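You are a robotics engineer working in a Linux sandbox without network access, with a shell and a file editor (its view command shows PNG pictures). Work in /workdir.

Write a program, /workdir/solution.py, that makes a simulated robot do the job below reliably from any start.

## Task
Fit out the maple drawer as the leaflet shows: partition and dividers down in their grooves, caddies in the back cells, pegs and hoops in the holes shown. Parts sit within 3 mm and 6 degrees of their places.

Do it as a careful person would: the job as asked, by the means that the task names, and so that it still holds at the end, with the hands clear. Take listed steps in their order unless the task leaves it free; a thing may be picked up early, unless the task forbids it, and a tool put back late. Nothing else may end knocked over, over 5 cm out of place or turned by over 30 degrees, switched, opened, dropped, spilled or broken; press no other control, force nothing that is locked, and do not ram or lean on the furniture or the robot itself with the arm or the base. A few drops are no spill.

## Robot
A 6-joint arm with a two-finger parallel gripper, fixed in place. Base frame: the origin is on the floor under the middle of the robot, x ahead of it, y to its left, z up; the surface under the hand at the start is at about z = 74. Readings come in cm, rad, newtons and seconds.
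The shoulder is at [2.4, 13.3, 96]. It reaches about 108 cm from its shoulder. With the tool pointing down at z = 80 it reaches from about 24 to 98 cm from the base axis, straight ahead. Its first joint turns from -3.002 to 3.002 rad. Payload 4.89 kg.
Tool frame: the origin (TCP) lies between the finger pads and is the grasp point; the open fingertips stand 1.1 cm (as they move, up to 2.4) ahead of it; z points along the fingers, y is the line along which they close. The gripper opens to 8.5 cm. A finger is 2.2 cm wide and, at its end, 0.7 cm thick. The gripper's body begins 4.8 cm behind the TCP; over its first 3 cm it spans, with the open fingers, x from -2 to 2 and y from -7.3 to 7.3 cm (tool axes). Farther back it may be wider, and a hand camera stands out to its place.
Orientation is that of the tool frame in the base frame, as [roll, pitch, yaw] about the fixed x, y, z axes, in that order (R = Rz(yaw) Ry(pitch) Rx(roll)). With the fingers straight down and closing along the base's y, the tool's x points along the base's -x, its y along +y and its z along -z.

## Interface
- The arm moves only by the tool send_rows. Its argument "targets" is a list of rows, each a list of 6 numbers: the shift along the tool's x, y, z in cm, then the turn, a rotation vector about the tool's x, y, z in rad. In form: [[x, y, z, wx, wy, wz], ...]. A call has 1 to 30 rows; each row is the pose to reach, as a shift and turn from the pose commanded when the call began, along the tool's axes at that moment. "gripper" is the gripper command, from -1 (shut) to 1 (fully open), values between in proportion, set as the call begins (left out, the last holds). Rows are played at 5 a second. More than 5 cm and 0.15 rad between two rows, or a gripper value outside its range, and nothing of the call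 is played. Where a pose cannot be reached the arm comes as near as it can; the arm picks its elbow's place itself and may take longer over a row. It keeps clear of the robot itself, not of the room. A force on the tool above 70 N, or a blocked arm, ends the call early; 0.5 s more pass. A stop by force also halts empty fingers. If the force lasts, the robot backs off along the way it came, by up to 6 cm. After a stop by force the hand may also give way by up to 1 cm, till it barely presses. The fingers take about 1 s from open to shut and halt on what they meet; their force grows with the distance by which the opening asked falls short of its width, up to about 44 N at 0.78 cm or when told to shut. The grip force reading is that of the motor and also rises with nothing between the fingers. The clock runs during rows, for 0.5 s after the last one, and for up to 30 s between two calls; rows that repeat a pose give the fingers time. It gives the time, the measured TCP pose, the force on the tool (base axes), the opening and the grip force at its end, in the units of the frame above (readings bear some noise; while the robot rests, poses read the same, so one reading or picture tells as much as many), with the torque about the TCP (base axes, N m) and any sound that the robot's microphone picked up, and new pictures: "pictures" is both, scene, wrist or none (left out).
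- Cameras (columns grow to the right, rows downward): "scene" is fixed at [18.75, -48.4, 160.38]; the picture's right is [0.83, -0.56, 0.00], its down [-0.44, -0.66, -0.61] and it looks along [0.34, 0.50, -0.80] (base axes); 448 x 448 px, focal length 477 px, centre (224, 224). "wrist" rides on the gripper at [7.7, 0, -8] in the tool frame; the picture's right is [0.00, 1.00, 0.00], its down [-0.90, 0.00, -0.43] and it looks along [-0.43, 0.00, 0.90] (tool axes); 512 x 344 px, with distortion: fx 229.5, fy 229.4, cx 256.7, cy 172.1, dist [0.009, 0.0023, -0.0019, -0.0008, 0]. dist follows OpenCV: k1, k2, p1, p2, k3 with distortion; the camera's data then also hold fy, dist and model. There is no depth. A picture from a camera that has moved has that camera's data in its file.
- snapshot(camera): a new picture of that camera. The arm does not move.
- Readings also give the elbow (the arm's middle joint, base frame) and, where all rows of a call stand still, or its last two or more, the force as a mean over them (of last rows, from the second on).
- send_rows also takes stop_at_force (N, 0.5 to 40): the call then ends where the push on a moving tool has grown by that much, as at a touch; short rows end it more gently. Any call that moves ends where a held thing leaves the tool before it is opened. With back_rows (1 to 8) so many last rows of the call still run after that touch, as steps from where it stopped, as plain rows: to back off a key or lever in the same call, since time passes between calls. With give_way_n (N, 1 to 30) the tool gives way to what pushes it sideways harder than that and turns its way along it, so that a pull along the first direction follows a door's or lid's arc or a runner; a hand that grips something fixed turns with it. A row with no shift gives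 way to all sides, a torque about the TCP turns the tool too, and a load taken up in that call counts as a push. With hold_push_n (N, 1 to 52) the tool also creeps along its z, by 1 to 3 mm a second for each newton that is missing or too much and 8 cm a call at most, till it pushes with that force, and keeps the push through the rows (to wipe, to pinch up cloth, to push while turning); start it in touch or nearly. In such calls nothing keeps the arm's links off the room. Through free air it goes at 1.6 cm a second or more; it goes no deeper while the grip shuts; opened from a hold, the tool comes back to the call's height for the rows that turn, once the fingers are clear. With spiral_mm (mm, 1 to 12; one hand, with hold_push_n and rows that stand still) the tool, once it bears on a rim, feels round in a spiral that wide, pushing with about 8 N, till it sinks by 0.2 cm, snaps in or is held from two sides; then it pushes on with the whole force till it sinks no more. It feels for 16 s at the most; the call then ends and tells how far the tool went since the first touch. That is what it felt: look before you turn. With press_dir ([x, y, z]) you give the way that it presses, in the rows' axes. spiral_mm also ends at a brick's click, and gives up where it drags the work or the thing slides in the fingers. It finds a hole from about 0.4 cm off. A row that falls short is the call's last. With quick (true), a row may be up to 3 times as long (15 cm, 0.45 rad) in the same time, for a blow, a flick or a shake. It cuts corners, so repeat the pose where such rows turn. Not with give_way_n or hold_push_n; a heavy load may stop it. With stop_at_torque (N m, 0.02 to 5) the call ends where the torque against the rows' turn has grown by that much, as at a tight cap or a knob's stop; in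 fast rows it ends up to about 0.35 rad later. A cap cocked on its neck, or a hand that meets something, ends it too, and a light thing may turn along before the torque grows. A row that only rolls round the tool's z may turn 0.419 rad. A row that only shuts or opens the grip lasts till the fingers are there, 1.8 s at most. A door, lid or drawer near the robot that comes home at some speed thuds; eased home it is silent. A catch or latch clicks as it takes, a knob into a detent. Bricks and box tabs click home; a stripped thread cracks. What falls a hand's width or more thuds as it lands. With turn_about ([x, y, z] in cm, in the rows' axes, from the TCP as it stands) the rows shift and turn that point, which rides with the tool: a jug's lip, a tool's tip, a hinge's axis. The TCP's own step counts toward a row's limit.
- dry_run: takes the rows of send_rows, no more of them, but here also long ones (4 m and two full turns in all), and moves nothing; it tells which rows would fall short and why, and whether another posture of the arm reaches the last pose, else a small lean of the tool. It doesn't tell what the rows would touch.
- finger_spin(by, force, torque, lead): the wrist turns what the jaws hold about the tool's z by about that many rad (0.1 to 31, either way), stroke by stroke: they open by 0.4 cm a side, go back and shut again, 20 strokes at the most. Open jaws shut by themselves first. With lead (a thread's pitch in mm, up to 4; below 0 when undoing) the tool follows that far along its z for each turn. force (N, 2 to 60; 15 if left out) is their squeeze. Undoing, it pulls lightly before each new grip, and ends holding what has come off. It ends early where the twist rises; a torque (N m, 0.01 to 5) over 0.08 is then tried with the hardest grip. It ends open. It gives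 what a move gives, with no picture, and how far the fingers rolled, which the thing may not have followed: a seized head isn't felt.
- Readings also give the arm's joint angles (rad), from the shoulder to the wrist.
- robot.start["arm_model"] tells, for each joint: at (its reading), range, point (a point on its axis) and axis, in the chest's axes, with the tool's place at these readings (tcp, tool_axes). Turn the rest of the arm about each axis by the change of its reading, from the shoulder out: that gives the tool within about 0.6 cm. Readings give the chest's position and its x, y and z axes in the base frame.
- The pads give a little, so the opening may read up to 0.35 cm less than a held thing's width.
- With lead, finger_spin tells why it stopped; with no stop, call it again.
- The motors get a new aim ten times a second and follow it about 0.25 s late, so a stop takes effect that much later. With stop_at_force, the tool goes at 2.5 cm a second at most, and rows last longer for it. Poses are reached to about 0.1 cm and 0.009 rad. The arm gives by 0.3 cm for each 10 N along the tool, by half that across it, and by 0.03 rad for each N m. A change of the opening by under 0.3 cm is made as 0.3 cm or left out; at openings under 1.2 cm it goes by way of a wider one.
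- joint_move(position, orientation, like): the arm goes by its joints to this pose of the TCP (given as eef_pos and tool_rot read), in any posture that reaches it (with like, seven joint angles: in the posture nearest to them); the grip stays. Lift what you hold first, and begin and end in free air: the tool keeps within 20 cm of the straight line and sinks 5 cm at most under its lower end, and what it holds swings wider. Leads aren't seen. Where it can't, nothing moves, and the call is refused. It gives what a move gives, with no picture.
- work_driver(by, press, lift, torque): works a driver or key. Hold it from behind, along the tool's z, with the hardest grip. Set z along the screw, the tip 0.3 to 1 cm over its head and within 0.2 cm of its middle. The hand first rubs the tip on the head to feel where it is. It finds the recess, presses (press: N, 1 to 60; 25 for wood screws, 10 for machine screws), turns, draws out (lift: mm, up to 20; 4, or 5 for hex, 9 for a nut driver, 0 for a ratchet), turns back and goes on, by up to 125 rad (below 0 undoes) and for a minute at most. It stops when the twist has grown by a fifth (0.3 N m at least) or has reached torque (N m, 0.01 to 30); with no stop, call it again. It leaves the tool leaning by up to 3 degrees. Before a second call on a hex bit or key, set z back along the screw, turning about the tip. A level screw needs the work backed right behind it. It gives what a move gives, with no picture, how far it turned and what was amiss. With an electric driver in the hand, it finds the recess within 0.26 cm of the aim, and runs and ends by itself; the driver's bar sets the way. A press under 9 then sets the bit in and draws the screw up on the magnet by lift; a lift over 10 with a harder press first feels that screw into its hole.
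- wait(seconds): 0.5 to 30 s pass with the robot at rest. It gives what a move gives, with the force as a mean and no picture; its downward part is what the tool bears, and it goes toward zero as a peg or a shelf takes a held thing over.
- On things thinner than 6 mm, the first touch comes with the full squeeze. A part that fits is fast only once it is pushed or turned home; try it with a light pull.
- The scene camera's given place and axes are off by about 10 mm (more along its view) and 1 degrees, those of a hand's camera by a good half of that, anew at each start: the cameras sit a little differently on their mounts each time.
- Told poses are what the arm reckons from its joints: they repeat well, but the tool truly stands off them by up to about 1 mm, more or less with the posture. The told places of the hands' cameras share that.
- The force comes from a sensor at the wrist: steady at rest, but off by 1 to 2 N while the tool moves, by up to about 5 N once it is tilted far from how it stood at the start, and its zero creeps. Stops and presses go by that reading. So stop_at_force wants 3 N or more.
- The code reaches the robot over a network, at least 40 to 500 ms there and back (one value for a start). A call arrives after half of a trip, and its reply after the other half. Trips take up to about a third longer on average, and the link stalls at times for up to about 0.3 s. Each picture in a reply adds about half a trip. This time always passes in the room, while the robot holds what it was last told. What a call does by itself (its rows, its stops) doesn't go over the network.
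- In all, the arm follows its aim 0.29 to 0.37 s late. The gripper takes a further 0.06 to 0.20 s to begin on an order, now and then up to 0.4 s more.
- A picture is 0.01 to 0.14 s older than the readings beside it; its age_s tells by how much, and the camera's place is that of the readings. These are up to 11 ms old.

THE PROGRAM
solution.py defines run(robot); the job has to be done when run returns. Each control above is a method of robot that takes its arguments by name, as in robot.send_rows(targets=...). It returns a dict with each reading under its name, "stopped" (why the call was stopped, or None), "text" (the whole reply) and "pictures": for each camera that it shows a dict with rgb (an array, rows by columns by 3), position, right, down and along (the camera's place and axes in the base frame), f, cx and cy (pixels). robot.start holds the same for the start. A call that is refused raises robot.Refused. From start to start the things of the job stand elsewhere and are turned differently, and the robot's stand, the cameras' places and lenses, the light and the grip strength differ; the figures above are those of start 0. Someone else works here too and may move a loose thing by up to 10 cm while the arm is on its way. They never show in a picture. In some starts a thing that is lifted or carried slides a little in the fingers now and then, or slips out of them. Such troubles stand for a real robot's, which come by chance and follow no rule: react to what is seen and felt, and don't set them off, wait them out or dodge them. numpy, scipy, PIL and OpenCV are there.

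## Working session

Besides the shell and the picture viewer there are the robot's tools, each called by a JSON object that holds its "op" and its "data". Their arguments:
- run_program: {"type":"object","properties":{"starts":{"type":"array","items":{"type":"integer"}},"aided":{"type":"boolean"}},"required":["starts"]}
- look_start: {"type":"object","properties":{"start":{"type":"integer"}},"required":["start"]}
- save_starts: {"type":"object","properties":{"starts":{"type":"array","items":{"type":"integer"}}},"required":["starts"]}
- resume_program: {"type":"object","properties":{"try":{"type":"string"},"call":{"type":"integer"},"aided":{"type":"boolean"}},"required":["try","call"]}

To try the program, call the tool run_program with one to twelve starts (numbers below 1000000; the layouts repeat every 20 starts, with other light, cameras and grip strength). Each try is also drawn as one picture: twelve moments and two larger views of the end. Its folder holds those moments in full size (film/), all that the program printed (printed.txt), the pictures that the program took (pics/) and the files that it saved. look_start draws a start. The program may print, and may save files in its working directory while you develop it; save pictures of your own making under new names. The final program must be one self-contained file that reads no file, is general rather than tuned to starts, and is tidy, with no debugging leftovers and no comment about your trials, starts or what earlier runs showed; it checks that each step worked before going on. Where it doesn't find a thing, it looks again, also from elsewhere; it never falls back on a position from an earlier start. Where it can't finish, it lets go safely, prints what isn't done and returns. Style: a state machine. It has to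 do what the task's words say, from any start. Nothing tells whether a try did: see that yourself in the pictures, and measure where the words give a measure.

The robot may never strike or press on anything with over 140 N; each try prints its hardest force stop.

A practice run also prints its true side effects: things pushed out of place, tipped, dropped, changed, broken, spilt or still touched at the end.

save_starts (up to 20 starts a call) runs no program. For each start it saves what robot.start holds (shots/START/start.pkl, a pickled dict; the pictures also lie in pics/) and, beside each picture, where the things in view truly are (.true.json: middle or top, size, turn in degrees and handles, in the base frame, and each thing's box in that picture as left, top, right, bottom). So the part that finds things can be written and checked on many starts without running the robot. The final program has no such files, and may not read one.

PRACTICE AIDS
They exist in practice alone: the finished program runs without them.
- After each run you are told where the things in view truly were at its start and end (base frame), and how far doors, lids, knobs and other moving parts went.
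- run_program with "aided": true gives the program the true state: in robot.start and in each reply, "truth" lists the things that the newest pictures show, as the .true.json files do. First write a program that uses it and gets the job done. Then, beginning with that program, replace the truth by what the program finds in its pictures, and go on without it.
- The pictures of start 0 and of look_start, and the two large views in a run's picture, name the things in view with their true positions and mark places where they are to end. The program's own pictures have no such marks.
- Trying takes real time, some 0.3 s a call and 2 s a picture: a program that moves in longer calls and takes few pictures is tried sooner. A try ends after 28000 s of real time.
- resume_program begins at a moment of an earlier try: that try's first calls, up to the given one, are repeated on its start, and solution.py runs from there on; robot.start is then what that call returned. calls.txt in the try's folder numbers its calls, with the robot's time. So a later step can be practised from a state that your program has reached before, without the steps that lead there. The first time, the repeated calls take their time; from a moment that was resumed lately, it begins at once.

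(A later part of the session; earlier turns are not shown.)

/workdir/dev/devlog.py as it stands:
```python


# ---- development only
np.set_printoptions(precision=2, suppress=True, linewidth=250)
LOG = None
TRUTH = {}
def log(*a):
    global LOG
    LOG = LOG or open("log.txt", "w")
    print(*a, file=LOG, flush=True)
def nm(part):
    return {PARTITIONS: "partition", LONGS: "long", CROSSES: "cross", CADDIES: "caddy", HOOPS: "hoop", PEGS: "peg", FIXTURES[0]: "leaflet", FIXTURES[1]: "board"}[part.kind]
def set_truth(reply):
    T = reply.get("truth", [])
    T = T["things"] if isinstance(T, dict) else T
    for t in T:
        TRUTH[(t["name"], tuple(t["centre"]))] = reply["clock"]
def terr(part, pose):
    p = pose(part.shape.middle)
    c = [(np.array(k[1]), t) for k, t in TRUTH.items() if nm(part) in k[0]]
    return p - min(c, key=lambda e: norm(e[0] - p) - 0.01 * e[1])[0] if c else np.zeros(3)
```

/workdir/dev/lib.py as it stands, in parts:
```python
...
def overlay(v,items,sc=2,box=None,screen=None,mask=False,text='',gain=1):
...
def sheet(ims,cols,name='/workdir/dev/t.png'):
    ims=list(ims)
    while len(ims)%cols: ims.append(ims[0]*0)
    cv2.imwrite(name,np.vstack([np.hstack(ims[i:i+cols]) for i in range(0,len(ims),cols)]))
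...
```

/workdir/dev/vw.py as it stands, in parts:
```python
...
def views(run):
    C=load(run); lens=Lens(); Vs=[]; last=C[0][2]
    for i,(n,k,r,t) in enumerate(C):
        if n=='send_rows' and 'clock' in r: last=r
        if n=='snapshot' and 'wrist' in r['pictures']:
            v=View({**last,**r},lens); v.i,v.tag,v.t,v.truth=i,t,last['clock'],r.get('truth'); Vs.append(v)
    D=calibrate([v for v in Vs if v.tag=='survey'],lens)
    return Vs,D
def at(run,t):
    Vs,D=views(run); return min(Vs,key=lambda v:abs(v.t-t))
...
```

{"op": "run_program", "data": {"starts": [75,76,77,78,79,80,81,82,83,84,85,86], "aided": false}}

```text
start 75: the program ran to its end; ended at 776 s after 317 calls; force stops 0; side effects: none; picture: runs/015_start75/film.png
truly, at the start (base frame, cm): maple drawer box middle [61.0, 20.1, 78.3], turned -86.0 degrees; grooved partition middle [62.5, 46.1, 77.8], turned 0.0 degrees; long divider middle [62.5, 50.3, 77.6], turned 0.0 degrees; cross divider middle [62.5, 58.7, 77.6], turned 0.0 degrees; long divider middle [62.5, 54.5, 77.6], turned 0.0 degrees; cross divider middle [62.5, 62.9, 77.6], turned 0.0 degrees; plate peg middle [49.4, -28.4, 77.7], turned 84.0 degrees; plate peg middle [82.0, -5.7, 77.7], turned -4.0 degrees; plate peg middle [56.8, -13.4, 77.7], turned 123.0 degrees; plate peg middle [66.7, -27.5, 75.0], turned 151.0 degrees; lid hoop middle [66.0, -14.0, 79.1], turned -90.0 degrees; lid hoop middle [71.0, -14.0, 79.1], turned -90.0 degrees; lid hoop middle [76.0, -14.0, 79.1], turned -90.0 degrees; lift-out caddy middle [89.9, -6.4, 77.7], turned 15.0 degrees; lift-out caddy middle [46.3, -14.4, 77.7], turned -90.0 degrees; lift-out caddy middle [68.0, -33.2, 77.7], turned -53.0 degrees
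truly, at the end (base frame, cm): maple drawer box middle [61.0, 20.1, 78.3], turned -86.0 degrees; grooved partition middle [62.9, 19.8, 78.2], turned 4.0 degrees; long divider middle [62.4, 26.6, 78.0], turned 4.0 degrees; cross divider middle [66.6, 30.1, 78.0], turned 94.0 degrees; long divider middle [62.0, 33.0, 78.0], turned 4.0 degrees; cross divider middle [53.3, 9.4, 81.1], turned 4.0 degrees; plate peg middle [49.4, -28.4, 77.7], turned 84.0 degrees; plate peg middle [82.0, -5.7, 77.7], turned -4.0 degrees; plate peg middle [56.8, -13.4, 77.7], turned 123.0 degrees; plate peg middle [66.7, -27.5, 75.0], turned 151.0 degrees; lid hoop middle [66.0, -14.0, 79.1], turned -90.0 degrees; lid hoop middle [71.0, -14.0, 79.1], turned -90.0 degrees; lid hoop middle [76.0, -14.0, 79.1], turned -90.0 degrees; lift-out caddy middle [89.9, -6.4, 77.7], turned 15.0 degrees; lift-out caddy middle [46.3, -14.4, 77.7], turned -90.0 degrees; lift-out caddy middle [68.0, -33.2, 77.7], turned -53.0 degrees
Stopped: could not find a cross divider that can be taken. Not in place: 1 x cross divider, 3 x caddy, 3 x hoop, 4 x peg

start 76: the program ran to its end; ended at 957 s after 410 calls; force stops 0; side effects: none; picture: runs/015_start76/film.png
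truly, at the start (base frame, cm): maple drawer box middle [56.9, 5.0, 78.3], turned -92.0 degrees; grooved partition middle [57.5, 31.1, 77.8], turned 0.0 degrees; long divider middle [57.5, 35.3, 77.6], turned 0.0 degrees; cross divider middle [57.5, 43.7, 77.6], turned 0.0 degrees; long divider middle [57.5, 39.5, 77.6], turned 0.0 degrees; cross divider middle [57.5, 47.9, 77.6], turned 0.0 degrees; plate peg middle [36.7, -10.4, 77.7], turned -41.0 degrees; plate peg middle [84.9, -24.9, 77.7], turned -84.0 degrees; plate peg middle [76.5, 2.4, 77.7], turned -109.0 degrees; plate peg middle [78.8, -19.5, 77.7], turned 5.0 degrees; lid hoop middle [61.0, -29.0, 79.1], turned -90.0 degrees; lid hoop middle [66.0, -29.0, 79.1], turned -90.0 degrees; lid hoop middle [71.0, -29.0, 79.1], turned -90.0 degrees; lift-out caddy middle [44.1, -23.0, 77.7], turned -86.0 degrees; lift-out caddy middle [45.2, -31.8, 77.7], turned 73.0 degrees; lift-out caddy middle [48.5, -41.8, 77.7], turned -118.0 degrees
truly, at the end (base frame, cm): maple drawer box middle [56.9, 5.0, 78.3], turned -92.0 degrees; grooved partition middle [58.8, 4.5, 78.2], turned -2.0 degrees; long divider middle [59.0, 11.3, 78.0], turned -2.0 degrees; cross divider middle [63.5, 14.3, 78.0], turned 88.0 degrees; long divider middle [59.2, 17.7, 78.0], turned -2.0 degrees; cross divider middle [54.7, 14.7, 78.0], turned 88.0 degrees; plate peg middle [56.3, -7.3, 79.0], turned -26.0 degrees; plate peg middle [48.3, -7.0, 79.0], turned -64.0 degrees; plate peg middle [56.6, 1.4, 79.0], turned -47.0 degrees; plate peg middle [48.6, 1.7, 79.0], turned 12.0 degrees; lid hoop middle [64.4, -5.4, 79.8], turned -92.0 degrees; lid hoop middle [68.4, -5.5, 79.8], turned -92.0 degrees; lid hoop middle [60.3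, -5.3, 79.8], turned -92.0 degrees; lift-out caddy middle [67.6, 7.7, 78.9], turned -92.0 degrees; lift-out caddy middle [67.8, 14.1, 78.9], turned 88.0 degrees; lift-out caddy middle [68.1, 20.7, 78.9], turned -92.0 degrees
All parts sit in their places.

start 77: the program ran to its end; ended at 290 s after 133 calls; force stops 0; side effects: none; picture: runs/015_start77/film.png
truly, at the start (base frame, cm): maple drawer box middle [53.2, 9.9, 78.3], turned -91.0 degrees; grooved partition middle [52.5, 36.1, 77.8], turned 0.0 degrees; long divider middle [52.5, 40.3, 77.6], turned 0.0 degrees; cross divider middle [52.5, 48.7, 77.6], turned 0.0 degrees; long divider middle [52.5, 44.5, 77.6], turned 0.0 degrees; cross divider middle [52.5, 52.9, 77.6], turned 0.0 degrees; plate peg middle [73.8, -23.3, 77.7], turned -75.0 degrees; plate peg middle [36.8, -15.6, 77.7], turned -174.0 degrees; plate peg middle [42.0, -15.1, 77.7], turned 166.0 degrees; plate peg middle [46.8, -18.6, 77.7], turned 38.0 degrees; lid hoop middle [56.0, -24.0, 79.1], turned -90.0 degrees; lid hoop middle [61.0, -24.0, 79.1], turned -90.0 degrees; lid hoop middle [66.0, -24.0, 79.1], turned -90.0 degrees; lift-out caddy middle [38.1, -34.2, 77.7], turned -73.0 degrees; lift-out caddy middle [37.4, -24.7, 77.7], turned -108.0 degrees; lift-out caddy middle [60.9, -41.1, 77.7], turned -124.0 degrees
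truly, at the end (base frame, cm): maple drawer box middle [53.2, 9.9, 78.3], turned -91.0 degrees; grooved partition middle [55.1, 9.4, 78.2], turned -1.0 degrees; long divider middle [55.3, 16.3, 78.0], turned -1.0 degrees; cross divider middle [59.7, 19.4, 78.0], turned 89.0 degrees; long divider middle [55.4, 22.6, 78.0], turned -1.0 degrees; cross divider middle [50.9, 19.6, 78.0], turned -91.0 degrees; plate peg middle [73.8, -23.3, 77.7], turned -75.0 degrees; plate peg middle [36.8, -15.6, 77.7], turned -174.0 degrees; plate peg middle [42.0, -15.1, 77.7], turned 166.0 degrees; plate peg middle [46.8, -18.6, 77.7], turned 38.0 degrees; lid hoop middle [56.0, -24.0, 79.1], turned -90.0 degrees; lift-out caddy middle [38.1, -34.2, 77.7], turned -73.0 degrees; lift-out caddy middle [37.4, -24.7, 77.7], turned -108.0 degrees; leaflet middle [83.8, 13.2, 87.3], turned -97.0 degrees
Stopped: could not see the cross divider and the drawer together. Not in place: 1 x cross divider, 3 x caddy, 3 x hoop, 4 x peg

start 78: the program ran to its end; ended at 486 s after 285 calls; force stops 0; side effects: none; picture: runs/015_start78/film.png
truly, at the start (base frame, cm): maple drawer box middle [71.6, 5.0, 78.3], turned -90.0 degrees; grooved partition middle [72.5, 31.1, 77.8], turned 0.0 degrees; long divider middle [72.5, 35.3, 77.6], turned 0.0 degrees; cross divider middle [72.5, 43.7, 77.6], turned 0.0 degrees; long divider middle [72.5, 39.5, 77.6], turned 0.0 degrees; cross divider middle [72.5, 47.9, 77.6], turned 0.0 degrees; plate peg middle [91.3, 11.8, 77.7], turned 116.0 degrees; plate peg middle [52.3, -9.7, 77.7], turned -150.0 degrees; plate peg middle [72.8, -45.1, 77.7], turned 149.0 degrees; plate peg middle [54.7, -41.3, 77.7], turned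 134.0 degrees; lid hoop middle [76.0, -29.0, 79.1], turned -90.0 degrees; lid hoop middle [81.0, -29.0, 79.1], turned -90.0 degrees; lid hoop middle [86.0, -29.0, 79.1], turned -90.0 degrees; lift-out caddy middle [59.2, -21.1, 77.7], turned -85.0 degrees; lift-out caddy middle [60.6, -29.9, 77.7], turned -10.0 degrees; lift-out caddy middle [63.5, -42.8, 77.7], turned -78.0 degrees
truly, at the end (base frame, cm): maple drawer box middle [71.6, 5.0, 78.3], turned -90.0 degrees; grooved partition middle [73.5, 4.6, 78.2], turned 0.0 degrees; long divider middle [73.6, 11.5, 78.0], turned 0.0 degrees; cross divider middle [77.9, 14.7, 78.0], turned 90.0 degrees; long divider middle [73.5, 17.9, 78.0], turned 0.0 degrees; cross divider middle [69.1, 14.7, 78.0], turned 90.0 degrees; plate peg middle [71.5, -7.2, 79.0], turned 129.0 degrees; plate peg middle [71.5, 1.5, 79.0], turned -164.0 degrees; plate peg middle [63.5, -7.1, 79.0], turned -179.0 degrees; plate peg middle [63.5, 1.4, 79.0], turned 168.0 degrees; lid hoop middle [79.5, -5.0, 79.8], turned -90.0 degrees; lid hoop middle [83.5, -5.0, 79.8], turned -90.0 degrees; lid hoop middle [75.5, -5.0, 79.8], turned -90.0 degrees; lift-out caddy middle [82.2, 8.1, 78.9], turned -90.0 degrees; lift-out caddy middle [82.1, 14.6, 78.9], turned -90.0 degrees; lift-out caddy middle [82.1, 21.2, 78.9], turned -90.0 degrees
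All parts sit in their places.

start 79: the program ran to its end; ended at 544 s after 304 calls; force stops 0; side effects: none; picture: runs/015_start79/film.png
truly, at the start (base frame, cm): maple drawer box middle [50.5, 10.4, 78.3], turned -90.0 degrees; grooved partition middle [52.5, 36.1, 77.8], turned 0.0 degrees; long divider middle [52.5, 40.3, 77.6], turned 0.0 degrees; cross divider middle [52.5, 48.7, 77.6], turned 0.0 degrees; long divider middle [52.5, 44.5, 77.6], turned 0.0 degrees; cross divider middle [52.5, 52.9, 77.6], turned 0.0 degrees; plate peg middle [72.0, 5.3, 77.7], turned -151.0 degrees; plate peg middle [42.4, -18.6, 77.7], turned 60.0 degrees; plate peg middle [40.0, -24.7, 77.7], turned 149.0 degrees; plate peg middle [34.3, -27.8, 77.7], turned -132.0 degrees; lid hoop middle [56.0, -24.0, 79.1], turned -90.0 degrees; lid hoop middle [61.0, -24.0, 79.1], turned -90.0 degrees; lid hoop middle [66.0, -24.0, 79.1], turned -90.0 degrees; lift-out caddy middle [36.7, -17.0, 77.7], turned 2.0 degrees; lift-out caddy middle [38.8, -34.9, 77.7], turned 93.0 degrees; lift-out caddy middle [58.5, -41.3, 77.7], turned -51.0 degrees
truly, at the end (base frame, cm): maple drawer box middle [50.5, 10.4, 78.3], turned -90.0 degrees; grooved partition middle [52.4, 10.0, 78.2], turned 0.0 degrees; long divider middle [52.4, 16.8, 78.0], turned 0.0 degrees; cross divider middle [56.8, 20.0, 78.0], turned 90.0 degrees; long divider middle [52.4, 23.2, 78.0], turned 0.0 degrees; cross divider middle [48.0, 20.1, 78.0], turned 90.0 degrees; plate peg middle [50.4, 6.8, 79.0], turned 176.0 degrees; plate peg middle [50.3, -1.8, 79.0], turned 125.0 degrees; plate peg middle [42.3, 6.8, 79.0], turned 176.0 degrees; plate peg middle [42.4, -1.8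, 79.0], turned -90.0 degrees; lid hoop middle [58.3, 0.4, 79.8], turned -90.0 degrees; lid hoop middle [62.4, 0.3, 79.8], turned -90.0 degrees; lid hoop middle [54.3, 0.3, 79.8], turned -90.0 degrees; lift-out caddy middle [61.0, 13.5, 78.9], turned 90.0 degrees; lift-out caddy middle [61.0, 20.0, 78.9], turned 90.0 degrees; lift-out caddy middle [61.0, 26.4, 78.9], turned -90.0 degrees
All parts sit in their places.

start 80: the program ran to its end; ended at 448 s after 210 calls; force stops 0; side effects: none; picture: runs/015_start80/film.png
truly, at the start (base frame, cm): maple drawer box middle [51.6, 15.0, 78.3], turned -90.0 degrees; grooved partition middle [52.5, 41.1, 77.8], turned 0.0 degrees; long divider middle [52.5, 45.3, 77.6], turned 0.0 degrees; cross divider middle [52.5, 53.7, 77.6], turned 0.0 degrees; long divider middle [52.5, 49.5, 77.6], turned 0.0 degrees; cross divider middle [52.5, 57.9, 77.6], turned 0.0 degrees; plate peg middle [32.7, 2.1, 77.7], turned -155.0 degrees; plate peg middle [74.6, -25.9, 77.7], turned 91.0 degrees; plate peg middle [69.8, -18.7, 77.7], turned -12.0 degrees; plate peg middle [57.9, -33.3, 75.0], turned -1.0 degrees; lid hoop middle [56.0, -19.0, 79.1], turned -90.0 degrees; lid hoop middle [61.0, -19.0, 79.1], turned -90.0 degrees; lid hoop middle [66.0, -19.0, 79.1], turned -90.0 degrees; lift-out caddy middle [37.9, -11.4, 77.7], turned -95.0 degrees; lift-out caddy middle [41.4, -18.9, 77.7], turned -89.0 degrees; lift-out caddy middle [42.2, -30.1, 77.7], turned -111.0 degrees
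truly, at the end (base frame, cm): maple drawer box middle [51.6, 15.0, 78.3], turned -90.0 degrees; grooved partition middle [53.6, 14.6, 78.2], turned 0.0 degrees; long divider middle [53.5, 21.5, 78.0], turned 0.0 degrees; cross divider middle [57.9, 24.7, 78.0], turned 90.0 degrees; long divider middle [53.5, 27.9, 78.0], turned 0.0 degrees; cross divider middle [49.1, 24.7, 78.0], turned 90.0 degrees; plate peg middle [32.7, 2.1, 77.7], turned -155.0 degrees; plate peg middle [74.6, -25.9, 77.7], turned 91.0 degrees; plate peg middle [69.8, -18.7, 77.7], turned -12.0 degrees; plate peg middle [57.9, -33.3, 75.0], turned -1.0 degrees; lid hoop middle [56.0, -19.0, 79.1], turned -90.0 degrees; lid hoop middle [61.0, -19.0, 79.1], turned -90.0 degrees; lid hoop middle [66.0, -19.0, 79.1], turned -90.0 degrees; lift-out caddy middle [62.1, 19.2, 82.1], turned -90.0 degrees; lift-out caddy middle [41.4, -18.9, 77.7], turned -89.0 degrees; lift-out caddy middle [42.2, -30.1, 77.7], turned -111.0 degrees
Stopped: could not get the caddy down into its place. Not in place: 3 x caddy, 3 x hoop, 4 x peg

start 81: the program ran to its end; ended at 556 s after 294 calls; force stops 0; side effects: none; picture: runs/015_start81/film.png
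truly, at the start (base frame, cm): maple drawer box middle [51.6, 15.0, 78.3], turned -90.0 degrees; grooved partition middle [52.5, 41.1, 77.8], turned 0.0 degrees; long divider middle [52.5, 45.3, 77.6], turned 0.0 degrees; cross divider middle [52.5, 53.7, 77.6], turned 0.0 degrees; long divider middle [52.5, 49.5, 77.6], turned 0.0 degrees; cross divider middle [52.5, 57.9, 77.6], turned 0.0 degrees; plate peg middle [73.1, -14.6, 77.7], turned -115.0 degrees; plate peg middle [74.1, 2.4, 77.7], turned 128.0 degrees; plate peg middle [74.2, -5.2, 77.7], turned 55.0 degrees; plate peg middle [72.8, -10.2, 77.7], turned -120.0 degrees; lid hoop middle [56.0, -19.0, 79.1], turned -90.0 degrees; lid hoop middle [61.0, -19.0, 79.1], turned -90.0 degrees; lid hoop middle [66.0, -19.0, 79.1], turned -90.0 degrees; lift-out caddy middle [56.3, -36.3, 77.7], turned -123.0 degrees; lift-out caddy middle [40.9, -16.7, 77.7], turned -99.0 degrees; lift-out caddy middle [37.7, -28.9, 77.7], turned 9.0 degrees
truly, at the end (base frame, cm): maple drawer box middle [51.6, 15.0, 78.3], turned -90.0 degrees; grooved partition middle [53.5, 14.6, 78.2], turned 0.0 degrees; long divider middle [53.5, 21.5, 78.0], turned 0.0 degrees; cross divider middle [57.9, 24.7, 78.0], turned 90.0 degrees; long divider middle [53.5, 27.9, 78.0], turned 0.0 degrees; cross divider middle [49.1, 24.7, 78.0], turned 90.0 degrees; plate peg middle [43.5, 2.8, 79.0], turned -101.0 degrees; plate peg middle [51.5, 11.4, 79.0], turned 172.0 degrees; plate peg middle [51.5, 2.8, 79.0], turned 41.0 degrees; plate peg middle [43.5, 11.4, 79.0], turned -73.0 degrees; lid hoop middle [55.5, 4.9, 79.8], turned -90.0 degrees; lid hoop middle [59.5, 4.9, 79.8], turned -90.0 degrees; lid hoop middle [63.5,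 4.9, 79.8], turned -90.0 degrees; lift-out caddy middle [62.1, 31.1, 78.9], turned -90.0 degrees; lift-out caddy middle [62.2, 18.1, 78.9], turned -90.0 degrees; lift-out caddy middle [62.2, 24.7, 78.9], turned 90.0 degrees
All parts sit in their places.

start 82: the program ran to its end; ended at 562 s after 290 calls; force stops 0; side effects: none; picture: runs/015_start82/film.png
truly, at the start (base frame, cm): maple drawer box middle [60.3, 9.6, 78.3], turned -90.0 degrees; grooved partition middle [62.5, 36.1, 77.8], turned 0.0 degrees; long divider middle [62.5, 40.3, 77.6], turned 0.0 degrees; cross divider middle [62.5, 48.7, 77.6], turned 0.0 degrees; long divider middle [62.5, 44.5, 77.6], turned 0.0 degrees; cross divider middle [62.5, 52.9, 77.6], turned 0.0 degrees; plate peg middle [42.7, -15.8, 77.7], turned 75.0 degrees; plate peg middle [46.9, -29.3, 77.7], turned -120.0 degrees; plate peg middle [76.2, -39.3, 77.7], turned -167.0 degrees; plate peg middle [87.6, -21.6, 77.7], turned -166.0 degrees; lid hoop middle [66.0, -24.0, 79.1], turned -90.0 degrees; lid hoop middle [71.0, -24.0, 79.1], turned -90.0 degrees; lid hoop middle [76.0, -24.0, 79.1], turned -90.0 degrees; lift-out caddy middle [51.1, -18.1, 77.7], turned 68.0 degrees; lift-out caddy middle [65.8, -42.2, 77.7], turned -3.0 degrees; lift-out caddy middle [51.1, -40.8, 77.7], turned -3.0 degrees
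truly, at the end (base frame, cm): maple drawer box middle [60.3, 9.6, 78.3], turned -90.0 degrees; grooved partition middle [62.3, 9.2, 78.2], turned 0.0 degrees; long divider middle [62.2, 16.0, 78.0], turned 0.0 degrees; cross divider middle [66.6, 19.3, 78.0], turned 90.0 degrees; long divider middle [62.2, 22.4, 78.0], turned 0.0 degrees; cross divider middle [57.8, 19.2, 78.0], turned 90.0 degrees; plate peg middle [60.2, 6.0, 79.0], turned 2.0 degrees; plate peg middle [60.3, -2.6, 79.0], turned -48.0 degrees; plate peg middle [52.3, -2.6, 79.0], turned -149.0 degrees; plate peg middle [52.2, 5.9, 79.0], turned -156.0 degrees; lid hoop middle [68.3, -0.4, 79.8], turned -90.0 degrees; lid hoop middle [72.3, -0.4, 79.8], turned -90.0 degrees; lid hoop middle [64.2, -0.4, 79.8], turned -90.0 degrees; lift-out caddy middle [70.9, 12.8, 78.9], turned 90.0 degrees; lift-out caddy middle [70.9, 19.3, 78.9], turned 90.0 degrees; lift-out caddy middle [70.9, 25.7, 78.9], turned 90.0 degrees
All parts sit in their places.

start 83: the program ran to its end; ended at 462 s after 168 calls; force stops 0; side effects: none; picture: runs/015_start83/film.png
truly, at the start (base frame, cm): maple drawer box middle [54.6, 9.3, 78.3], turned -90.0 degrees; grooved partition middle [57.5, 36.1, 77.8], turned 0.0 degrees; long divider middle [57.5, 40.3, 77.6], turned 0.0 degrees; cross divider middle [57.5, 48.7, 77.6], turned 0.0 degrees; long divider middle [57.5, 44.5, 77.6], turned 0.0 degrees; cross divider middle [57.5, 52.9, 77.6], turned 0.0 degrees; plate peg middle [78.1, -9.4, 77.7], turned 46.0 degrees; plate peg middle [50.9, -36.0, 77.7], turned 10.0 degrees; plate peg middle [40.2, -35.5, 77.7], turned 47.0 degrees; plate peg middle [74.4, -4.7, 77.7], turned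 -41.0 degrees; lid hoop middle [61.0, -24.0, 79.1], turned -90.0 degrees; lid hoop middle [66.0, -24.0, 79.1], turned -90.0 degrees; lid hoop middle [71.0, -24.0, 79.1], turned -90.0 degrees; lift-out caddy middle [47.5, -17.3, 77.7], turned -82.0 degrees; lift-out caddy middle [44.9, -26.8, 77.7], turned -168.0 degrees; lift-out caddy middle [68.6, -39.6, 77.7], turned -142.0 degrees
truly, at the end (base frame, cm): maple drawer box middle [54.6, 9.3, 78.3], turned -90.0 degrees; grooved partition middle [56.6, 8.9, 78.2], turned 0.0 degrees; long divider middle [57.3, 31.9, 76.3], turned 0.0 degrees; cross divider middle [57.5, 48.7, 77.6], turned 0.0 degrees; long divider middle [56.6, 15.8, 78.0], turned 0.0 degrees; cross divider middle [57.5, 52.9, 77.6], turned 0.0 degrees; plate peg middle [78.1, -9.4, 77.7], turned 46.0 degrees; plate peg middle [50.9, -36.0, 77.7], turned 10.0 degrees; plate peg middle [40.2, -35.5, 77.7], turned 47.0 degrees; plate peg middle [74.4, -4.7, 77.7], turned -41.0 degrees; lid hoop middle [61.0, -24.0, 79.1], turned -90.0 degrees; lid hoop middle [66.0, -24.0, 79.1], turned -90.0 degrees; lid hoop middle [71.0, -24.0, 79.1], turned -90.0 degrees; lift-out caddy middle [47.5, -17.3, 77.7], turned -82.0 degrees; lift-out caddy middle [44.9, -26.8, 77.7], turned -168.0 degrees; lift-out caddy middle [68.6, -39.6, 77.7], turned -142.0 degrees
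Stopped: could not find a long divider that can be taken. Not in place: 1 x long divider, 2 x cross divider, 3 x caddy, 3 x hoop, 4 x peg

start 84: the program ran to its end; ended at 660 s after 338 calls; force stops 0; side effects: none; picture: runs/015_start84/film.png
truly, at the start (base frame, cm): maple drawer box middle [71.6, 5.0, 78.3], turned -90.0 degrees; grooved partition middle [72.5, 31.1, 77.8], turned 0.0 degrees; long divider middle [72.5, 35.3, 77.6], turned 0.0 degrees; cross divider middle [72.5, 43.7, 77.6], turned 0.0 degrees; long divider middle [72.5, 39.5, 77.6], turned 0.0 degrees; cross divider middle [72.5, 47.9, 77.6], turned 0.0 degrees; plate peg middle [99.4, -26.5, 77.7], turned 162.0 degrees; plate peg middle [64.0, -46.9, 77.7], turned 26.0 degrees; plate peg middle [56.8, -32.5, 77.7], turned -89.0 degrees; plate peg middle [67.2, -19.5, 77.7], turned 139.0 degrees; lid hoop middle [76.0, -29.0, 79.1], turned -90.0 degrees; lid hoop middle [81.0, -29.0, 79.1], turned -90.0 degrees; lid hoop middle [86.0, -29.0, 79.1], turned -90.0 degrees; lift-out caddy middle [58.5, -24.2, 77.7], turned 103.0 degrees; lift-out caddy middle [83.0, -47.2, 77.7], turned -110.0 degrees; lift-out caddy middle [60.9, -39.5, 77.7], turned 52.0 degrees
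truly, at the end (base frame, cm): maple drawer box middle [71.7, 5.0, 78.3], turned -90.0 degrees; grooved partition middle [73.5, 4.6, 78.2], turned 0.0 degrees; long divider middle [73.5, 11.5, 78.0], turned 0.0 degrees; cross divider middle [77.9, 14.6, 78.0], turned 90.0 degrees; long divider middle [73.5, 17.9, 78.0], turned 0.0 degrees; cross divider middle [69.2, 14.7, 78.0], turned 90.0 degrees; plate peg middle [71.6, -7.2, 79.0], turned 157.0 degrees; plate peg middle [63.6, -7.2, 79.0], turned 74.0 degrees; plate peg middle [63.5, 1.4, 79.0], turned -124.0 degrees; plate peg middle [71.6, 1.4, 79.0], turned 155.0 degrees; lid hoop middle [79.6, -5.0, 79.8], turned -90.0 degrees; lid hoop middle [83.6, -5.0, 79.8], turned -90.0 degrees; lid hoop middle [75.6, -5.0, 79.8], turned -90.0 degrees; lift-out caddy middle [82.2, 8.1, 78.9], turned 90.0 degrees; lift-out caddy middle [82.2, 21.2, 78.9], turned -90.0 degrees; lift-out caddy middle [82.3, 14.6, 78.9], turned 90.0 degrees
All parts sit in their places.

start 85: the program ran to its end; ended at 531 s after 298 calls; force stops 0; side effects: none; picture: runs/015_start85/film.png
truly, at the start (base frame, cm): maple drawer box middle [65.6, 20.3, 78.3], turned -92.0 degrees; grooved partition middle [67.5, 46.1, 77.8], turned 0.0 degrees; long divider middle [67.5, 50.3, 77.6], turned 0.0 degrees; cross divider middle [67.5, 58.7, 77.6], turned 0.0 degrees; long divider middle [67.5, 54.5, 77.6], turned 0.0 degrees; cross divider middle [67.5, 62.9, 77.6], turned 0.0 degrees; plate peg middle [49.2, -13.7, 77.7], turned 124.0 degrees; plate peg middle [86.4, -16.0, 77.7], turned 6.0 degrees; plate peg middle [71.2, -28.6, 77.7], turned 96.0 degrees; plate peg middle [72.5, -35.4, 77.7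], turned -17.0 degrees; lid hoop middle [71.0, -14.0, 79.1], turned -90.0 degrees; lid hoop middle [76.0, -14.0, 79.1], turned -90.0 degrees; lid hoop middle [81.0, -14.0, 79.1], turned -90.0 degrees; lift-out caddy middle [53.0, -6.4, 77.7], turned -96.0 degrees; lift-out caddy middle [57.0, -18.3, 77.7], turned -101.0 degrees; lift-out caddy middle [53.3, -35.2, 77.7], turned 23.0 degrees
truly, at the end (base frame, cm): maple drawer box middle [65.6, 20.3, 78.3], turned -92.0 degrees; grooved partition middle [67.5, 19.8, 78.2], turned -2.0 degrees; long divider middle [67.8, 26.7, 78.0], turned -2.0 degrees; cross divider middle [72.2, 29.7, 78.0], turned 88.0 degrees; long divider middle [67.9, 33.1, 78.0], turned -2.0 degrees; cross divider middle [63.4, 30.0, 78.0], turned 88.0 degrees; plate peg middle [65.3, 16.7, 79.0], turned 100.0 degrees; plate peg middle [65.1, 8.1, 79.0], turned 49.0 degrees; plate peg middle [57.4, 17.0, 79.0], turned 112.0 degrees; plate peg middle [57.1, 8.4, 79.0], turned 9.0 degrees; lid hoop middle [73.1, 10.1, 79.8], turned -92.0 degrees; lid hoop middle [77.2, 9.9, 79.8], turned -92.0 degrees; lid hoop middle [69.2, 10.1, 79.8], turned -92.0 degrees; lift-out caddy middle [76.3, 23.2, 78.9], turned -92.0 degrees; lift-out caddy middle [76.5, 29.7, 78.9], turned -92.0 degrees; lift-out caddy middle [76.8, 36.1, 78.9], turned 88.0 degrees
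All parts sit in their places.

start 86: the program ran to its end; ended at 544 s after 287 calls; force stops 0; side effects: none; picture: runs/015_start86/film.png
truly, at the start (base frame, cm): maple drawer box middle [59.4, 9.4, 78.3], turned -91.0 degrees; grooved partition middle [57.5, 36.1, 77.8], turned 0.0 degrees; long divider middle [57.5, 40.3, 77.6], turned 0.0 degrees; cross divider middle [57.5, 48.7, 77.6], turned 0.0 degrees; long divider middle [57.5, 44.5, 77.6], turned 0.0 degrees; cross divider middle [57.5, 52.9, 77.6], turned 0.0 degrees; plate peg middle [78.8, -14.7, 77.7], turned -10.0 degrees; plate peg middle [38.1, -23.6, 77.7], turned -32.0 degrees; plate peg middle [39.8, -38.7, 77.7], turned -52.0 degrees; plate peg middle [83.1, -16.1, 77.7], turned 91.0 degrees; lid hoop middle [61.0, -24.0, 79.1], turned -90.0 degrees; lid hoop middle [66.0, -24.0, 79.1], turned -90.0 degrees; lid hoop middle [71.0, -24.0, 79.1], turned -90.0 degrees; lift-out caddy middle [45.0, -17.2, 77.7], turned -79.0 degrees; lift-out caddy middle [46.7, -26.7, 77.7], turned -74.0 degrees; lift-out caddy middle [47.1, -38.6, 77.7], turned 158.0 degrees
truly, at the end (base frame, cm): maple drawer box middle [59.4, 9.4, 78.3], turned -91.0 degrees; grooved partition middle [61.3, 9.0, 78.2], turned 0.0 degrees; long divider middle [61.4, 15.9, 78.0], turned -1.0 degrees; cross divider middle [65.8, 19.0, 78.0], turned 89.0 degrees; long divider middle [61.4, 22.3, 78.0], turned -1.0 degrees; cross divider middle [57.0, 19.1, 78.0], turned 89.0 degrees; plate peg middle [59.2, 5.9, 79.0], turned -41.0 degrees; plate peg middle [51.3, 5.9, 79.0], turned 9.0 degrees; plate peg middle [51.2, -2.7, 79.0], turned -11.0 degrees; plate peg middle [59.2, -2.8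, 79.0], turned 126.0 degrees; lid hoop middle [63.2, -0.6, 79.8], turned -90.0 degrees; lid hoop middle [67.2, -0.6, 79.8], turned -90.0 degrees; lid hoop middle [71.2, -0.7, 79.8], turned -90.0 degrees; lift-out caddy middle [70.1, 12.3, 78.9], turned -91.0 degrees; lift-out caddy middle [70.1, 19.0, 78.9], turned -91.0 degrees; lift-out caddy middle [70.0, 25.3, 78.9], turned 89.0 degrees
All parts sit in their places.
```

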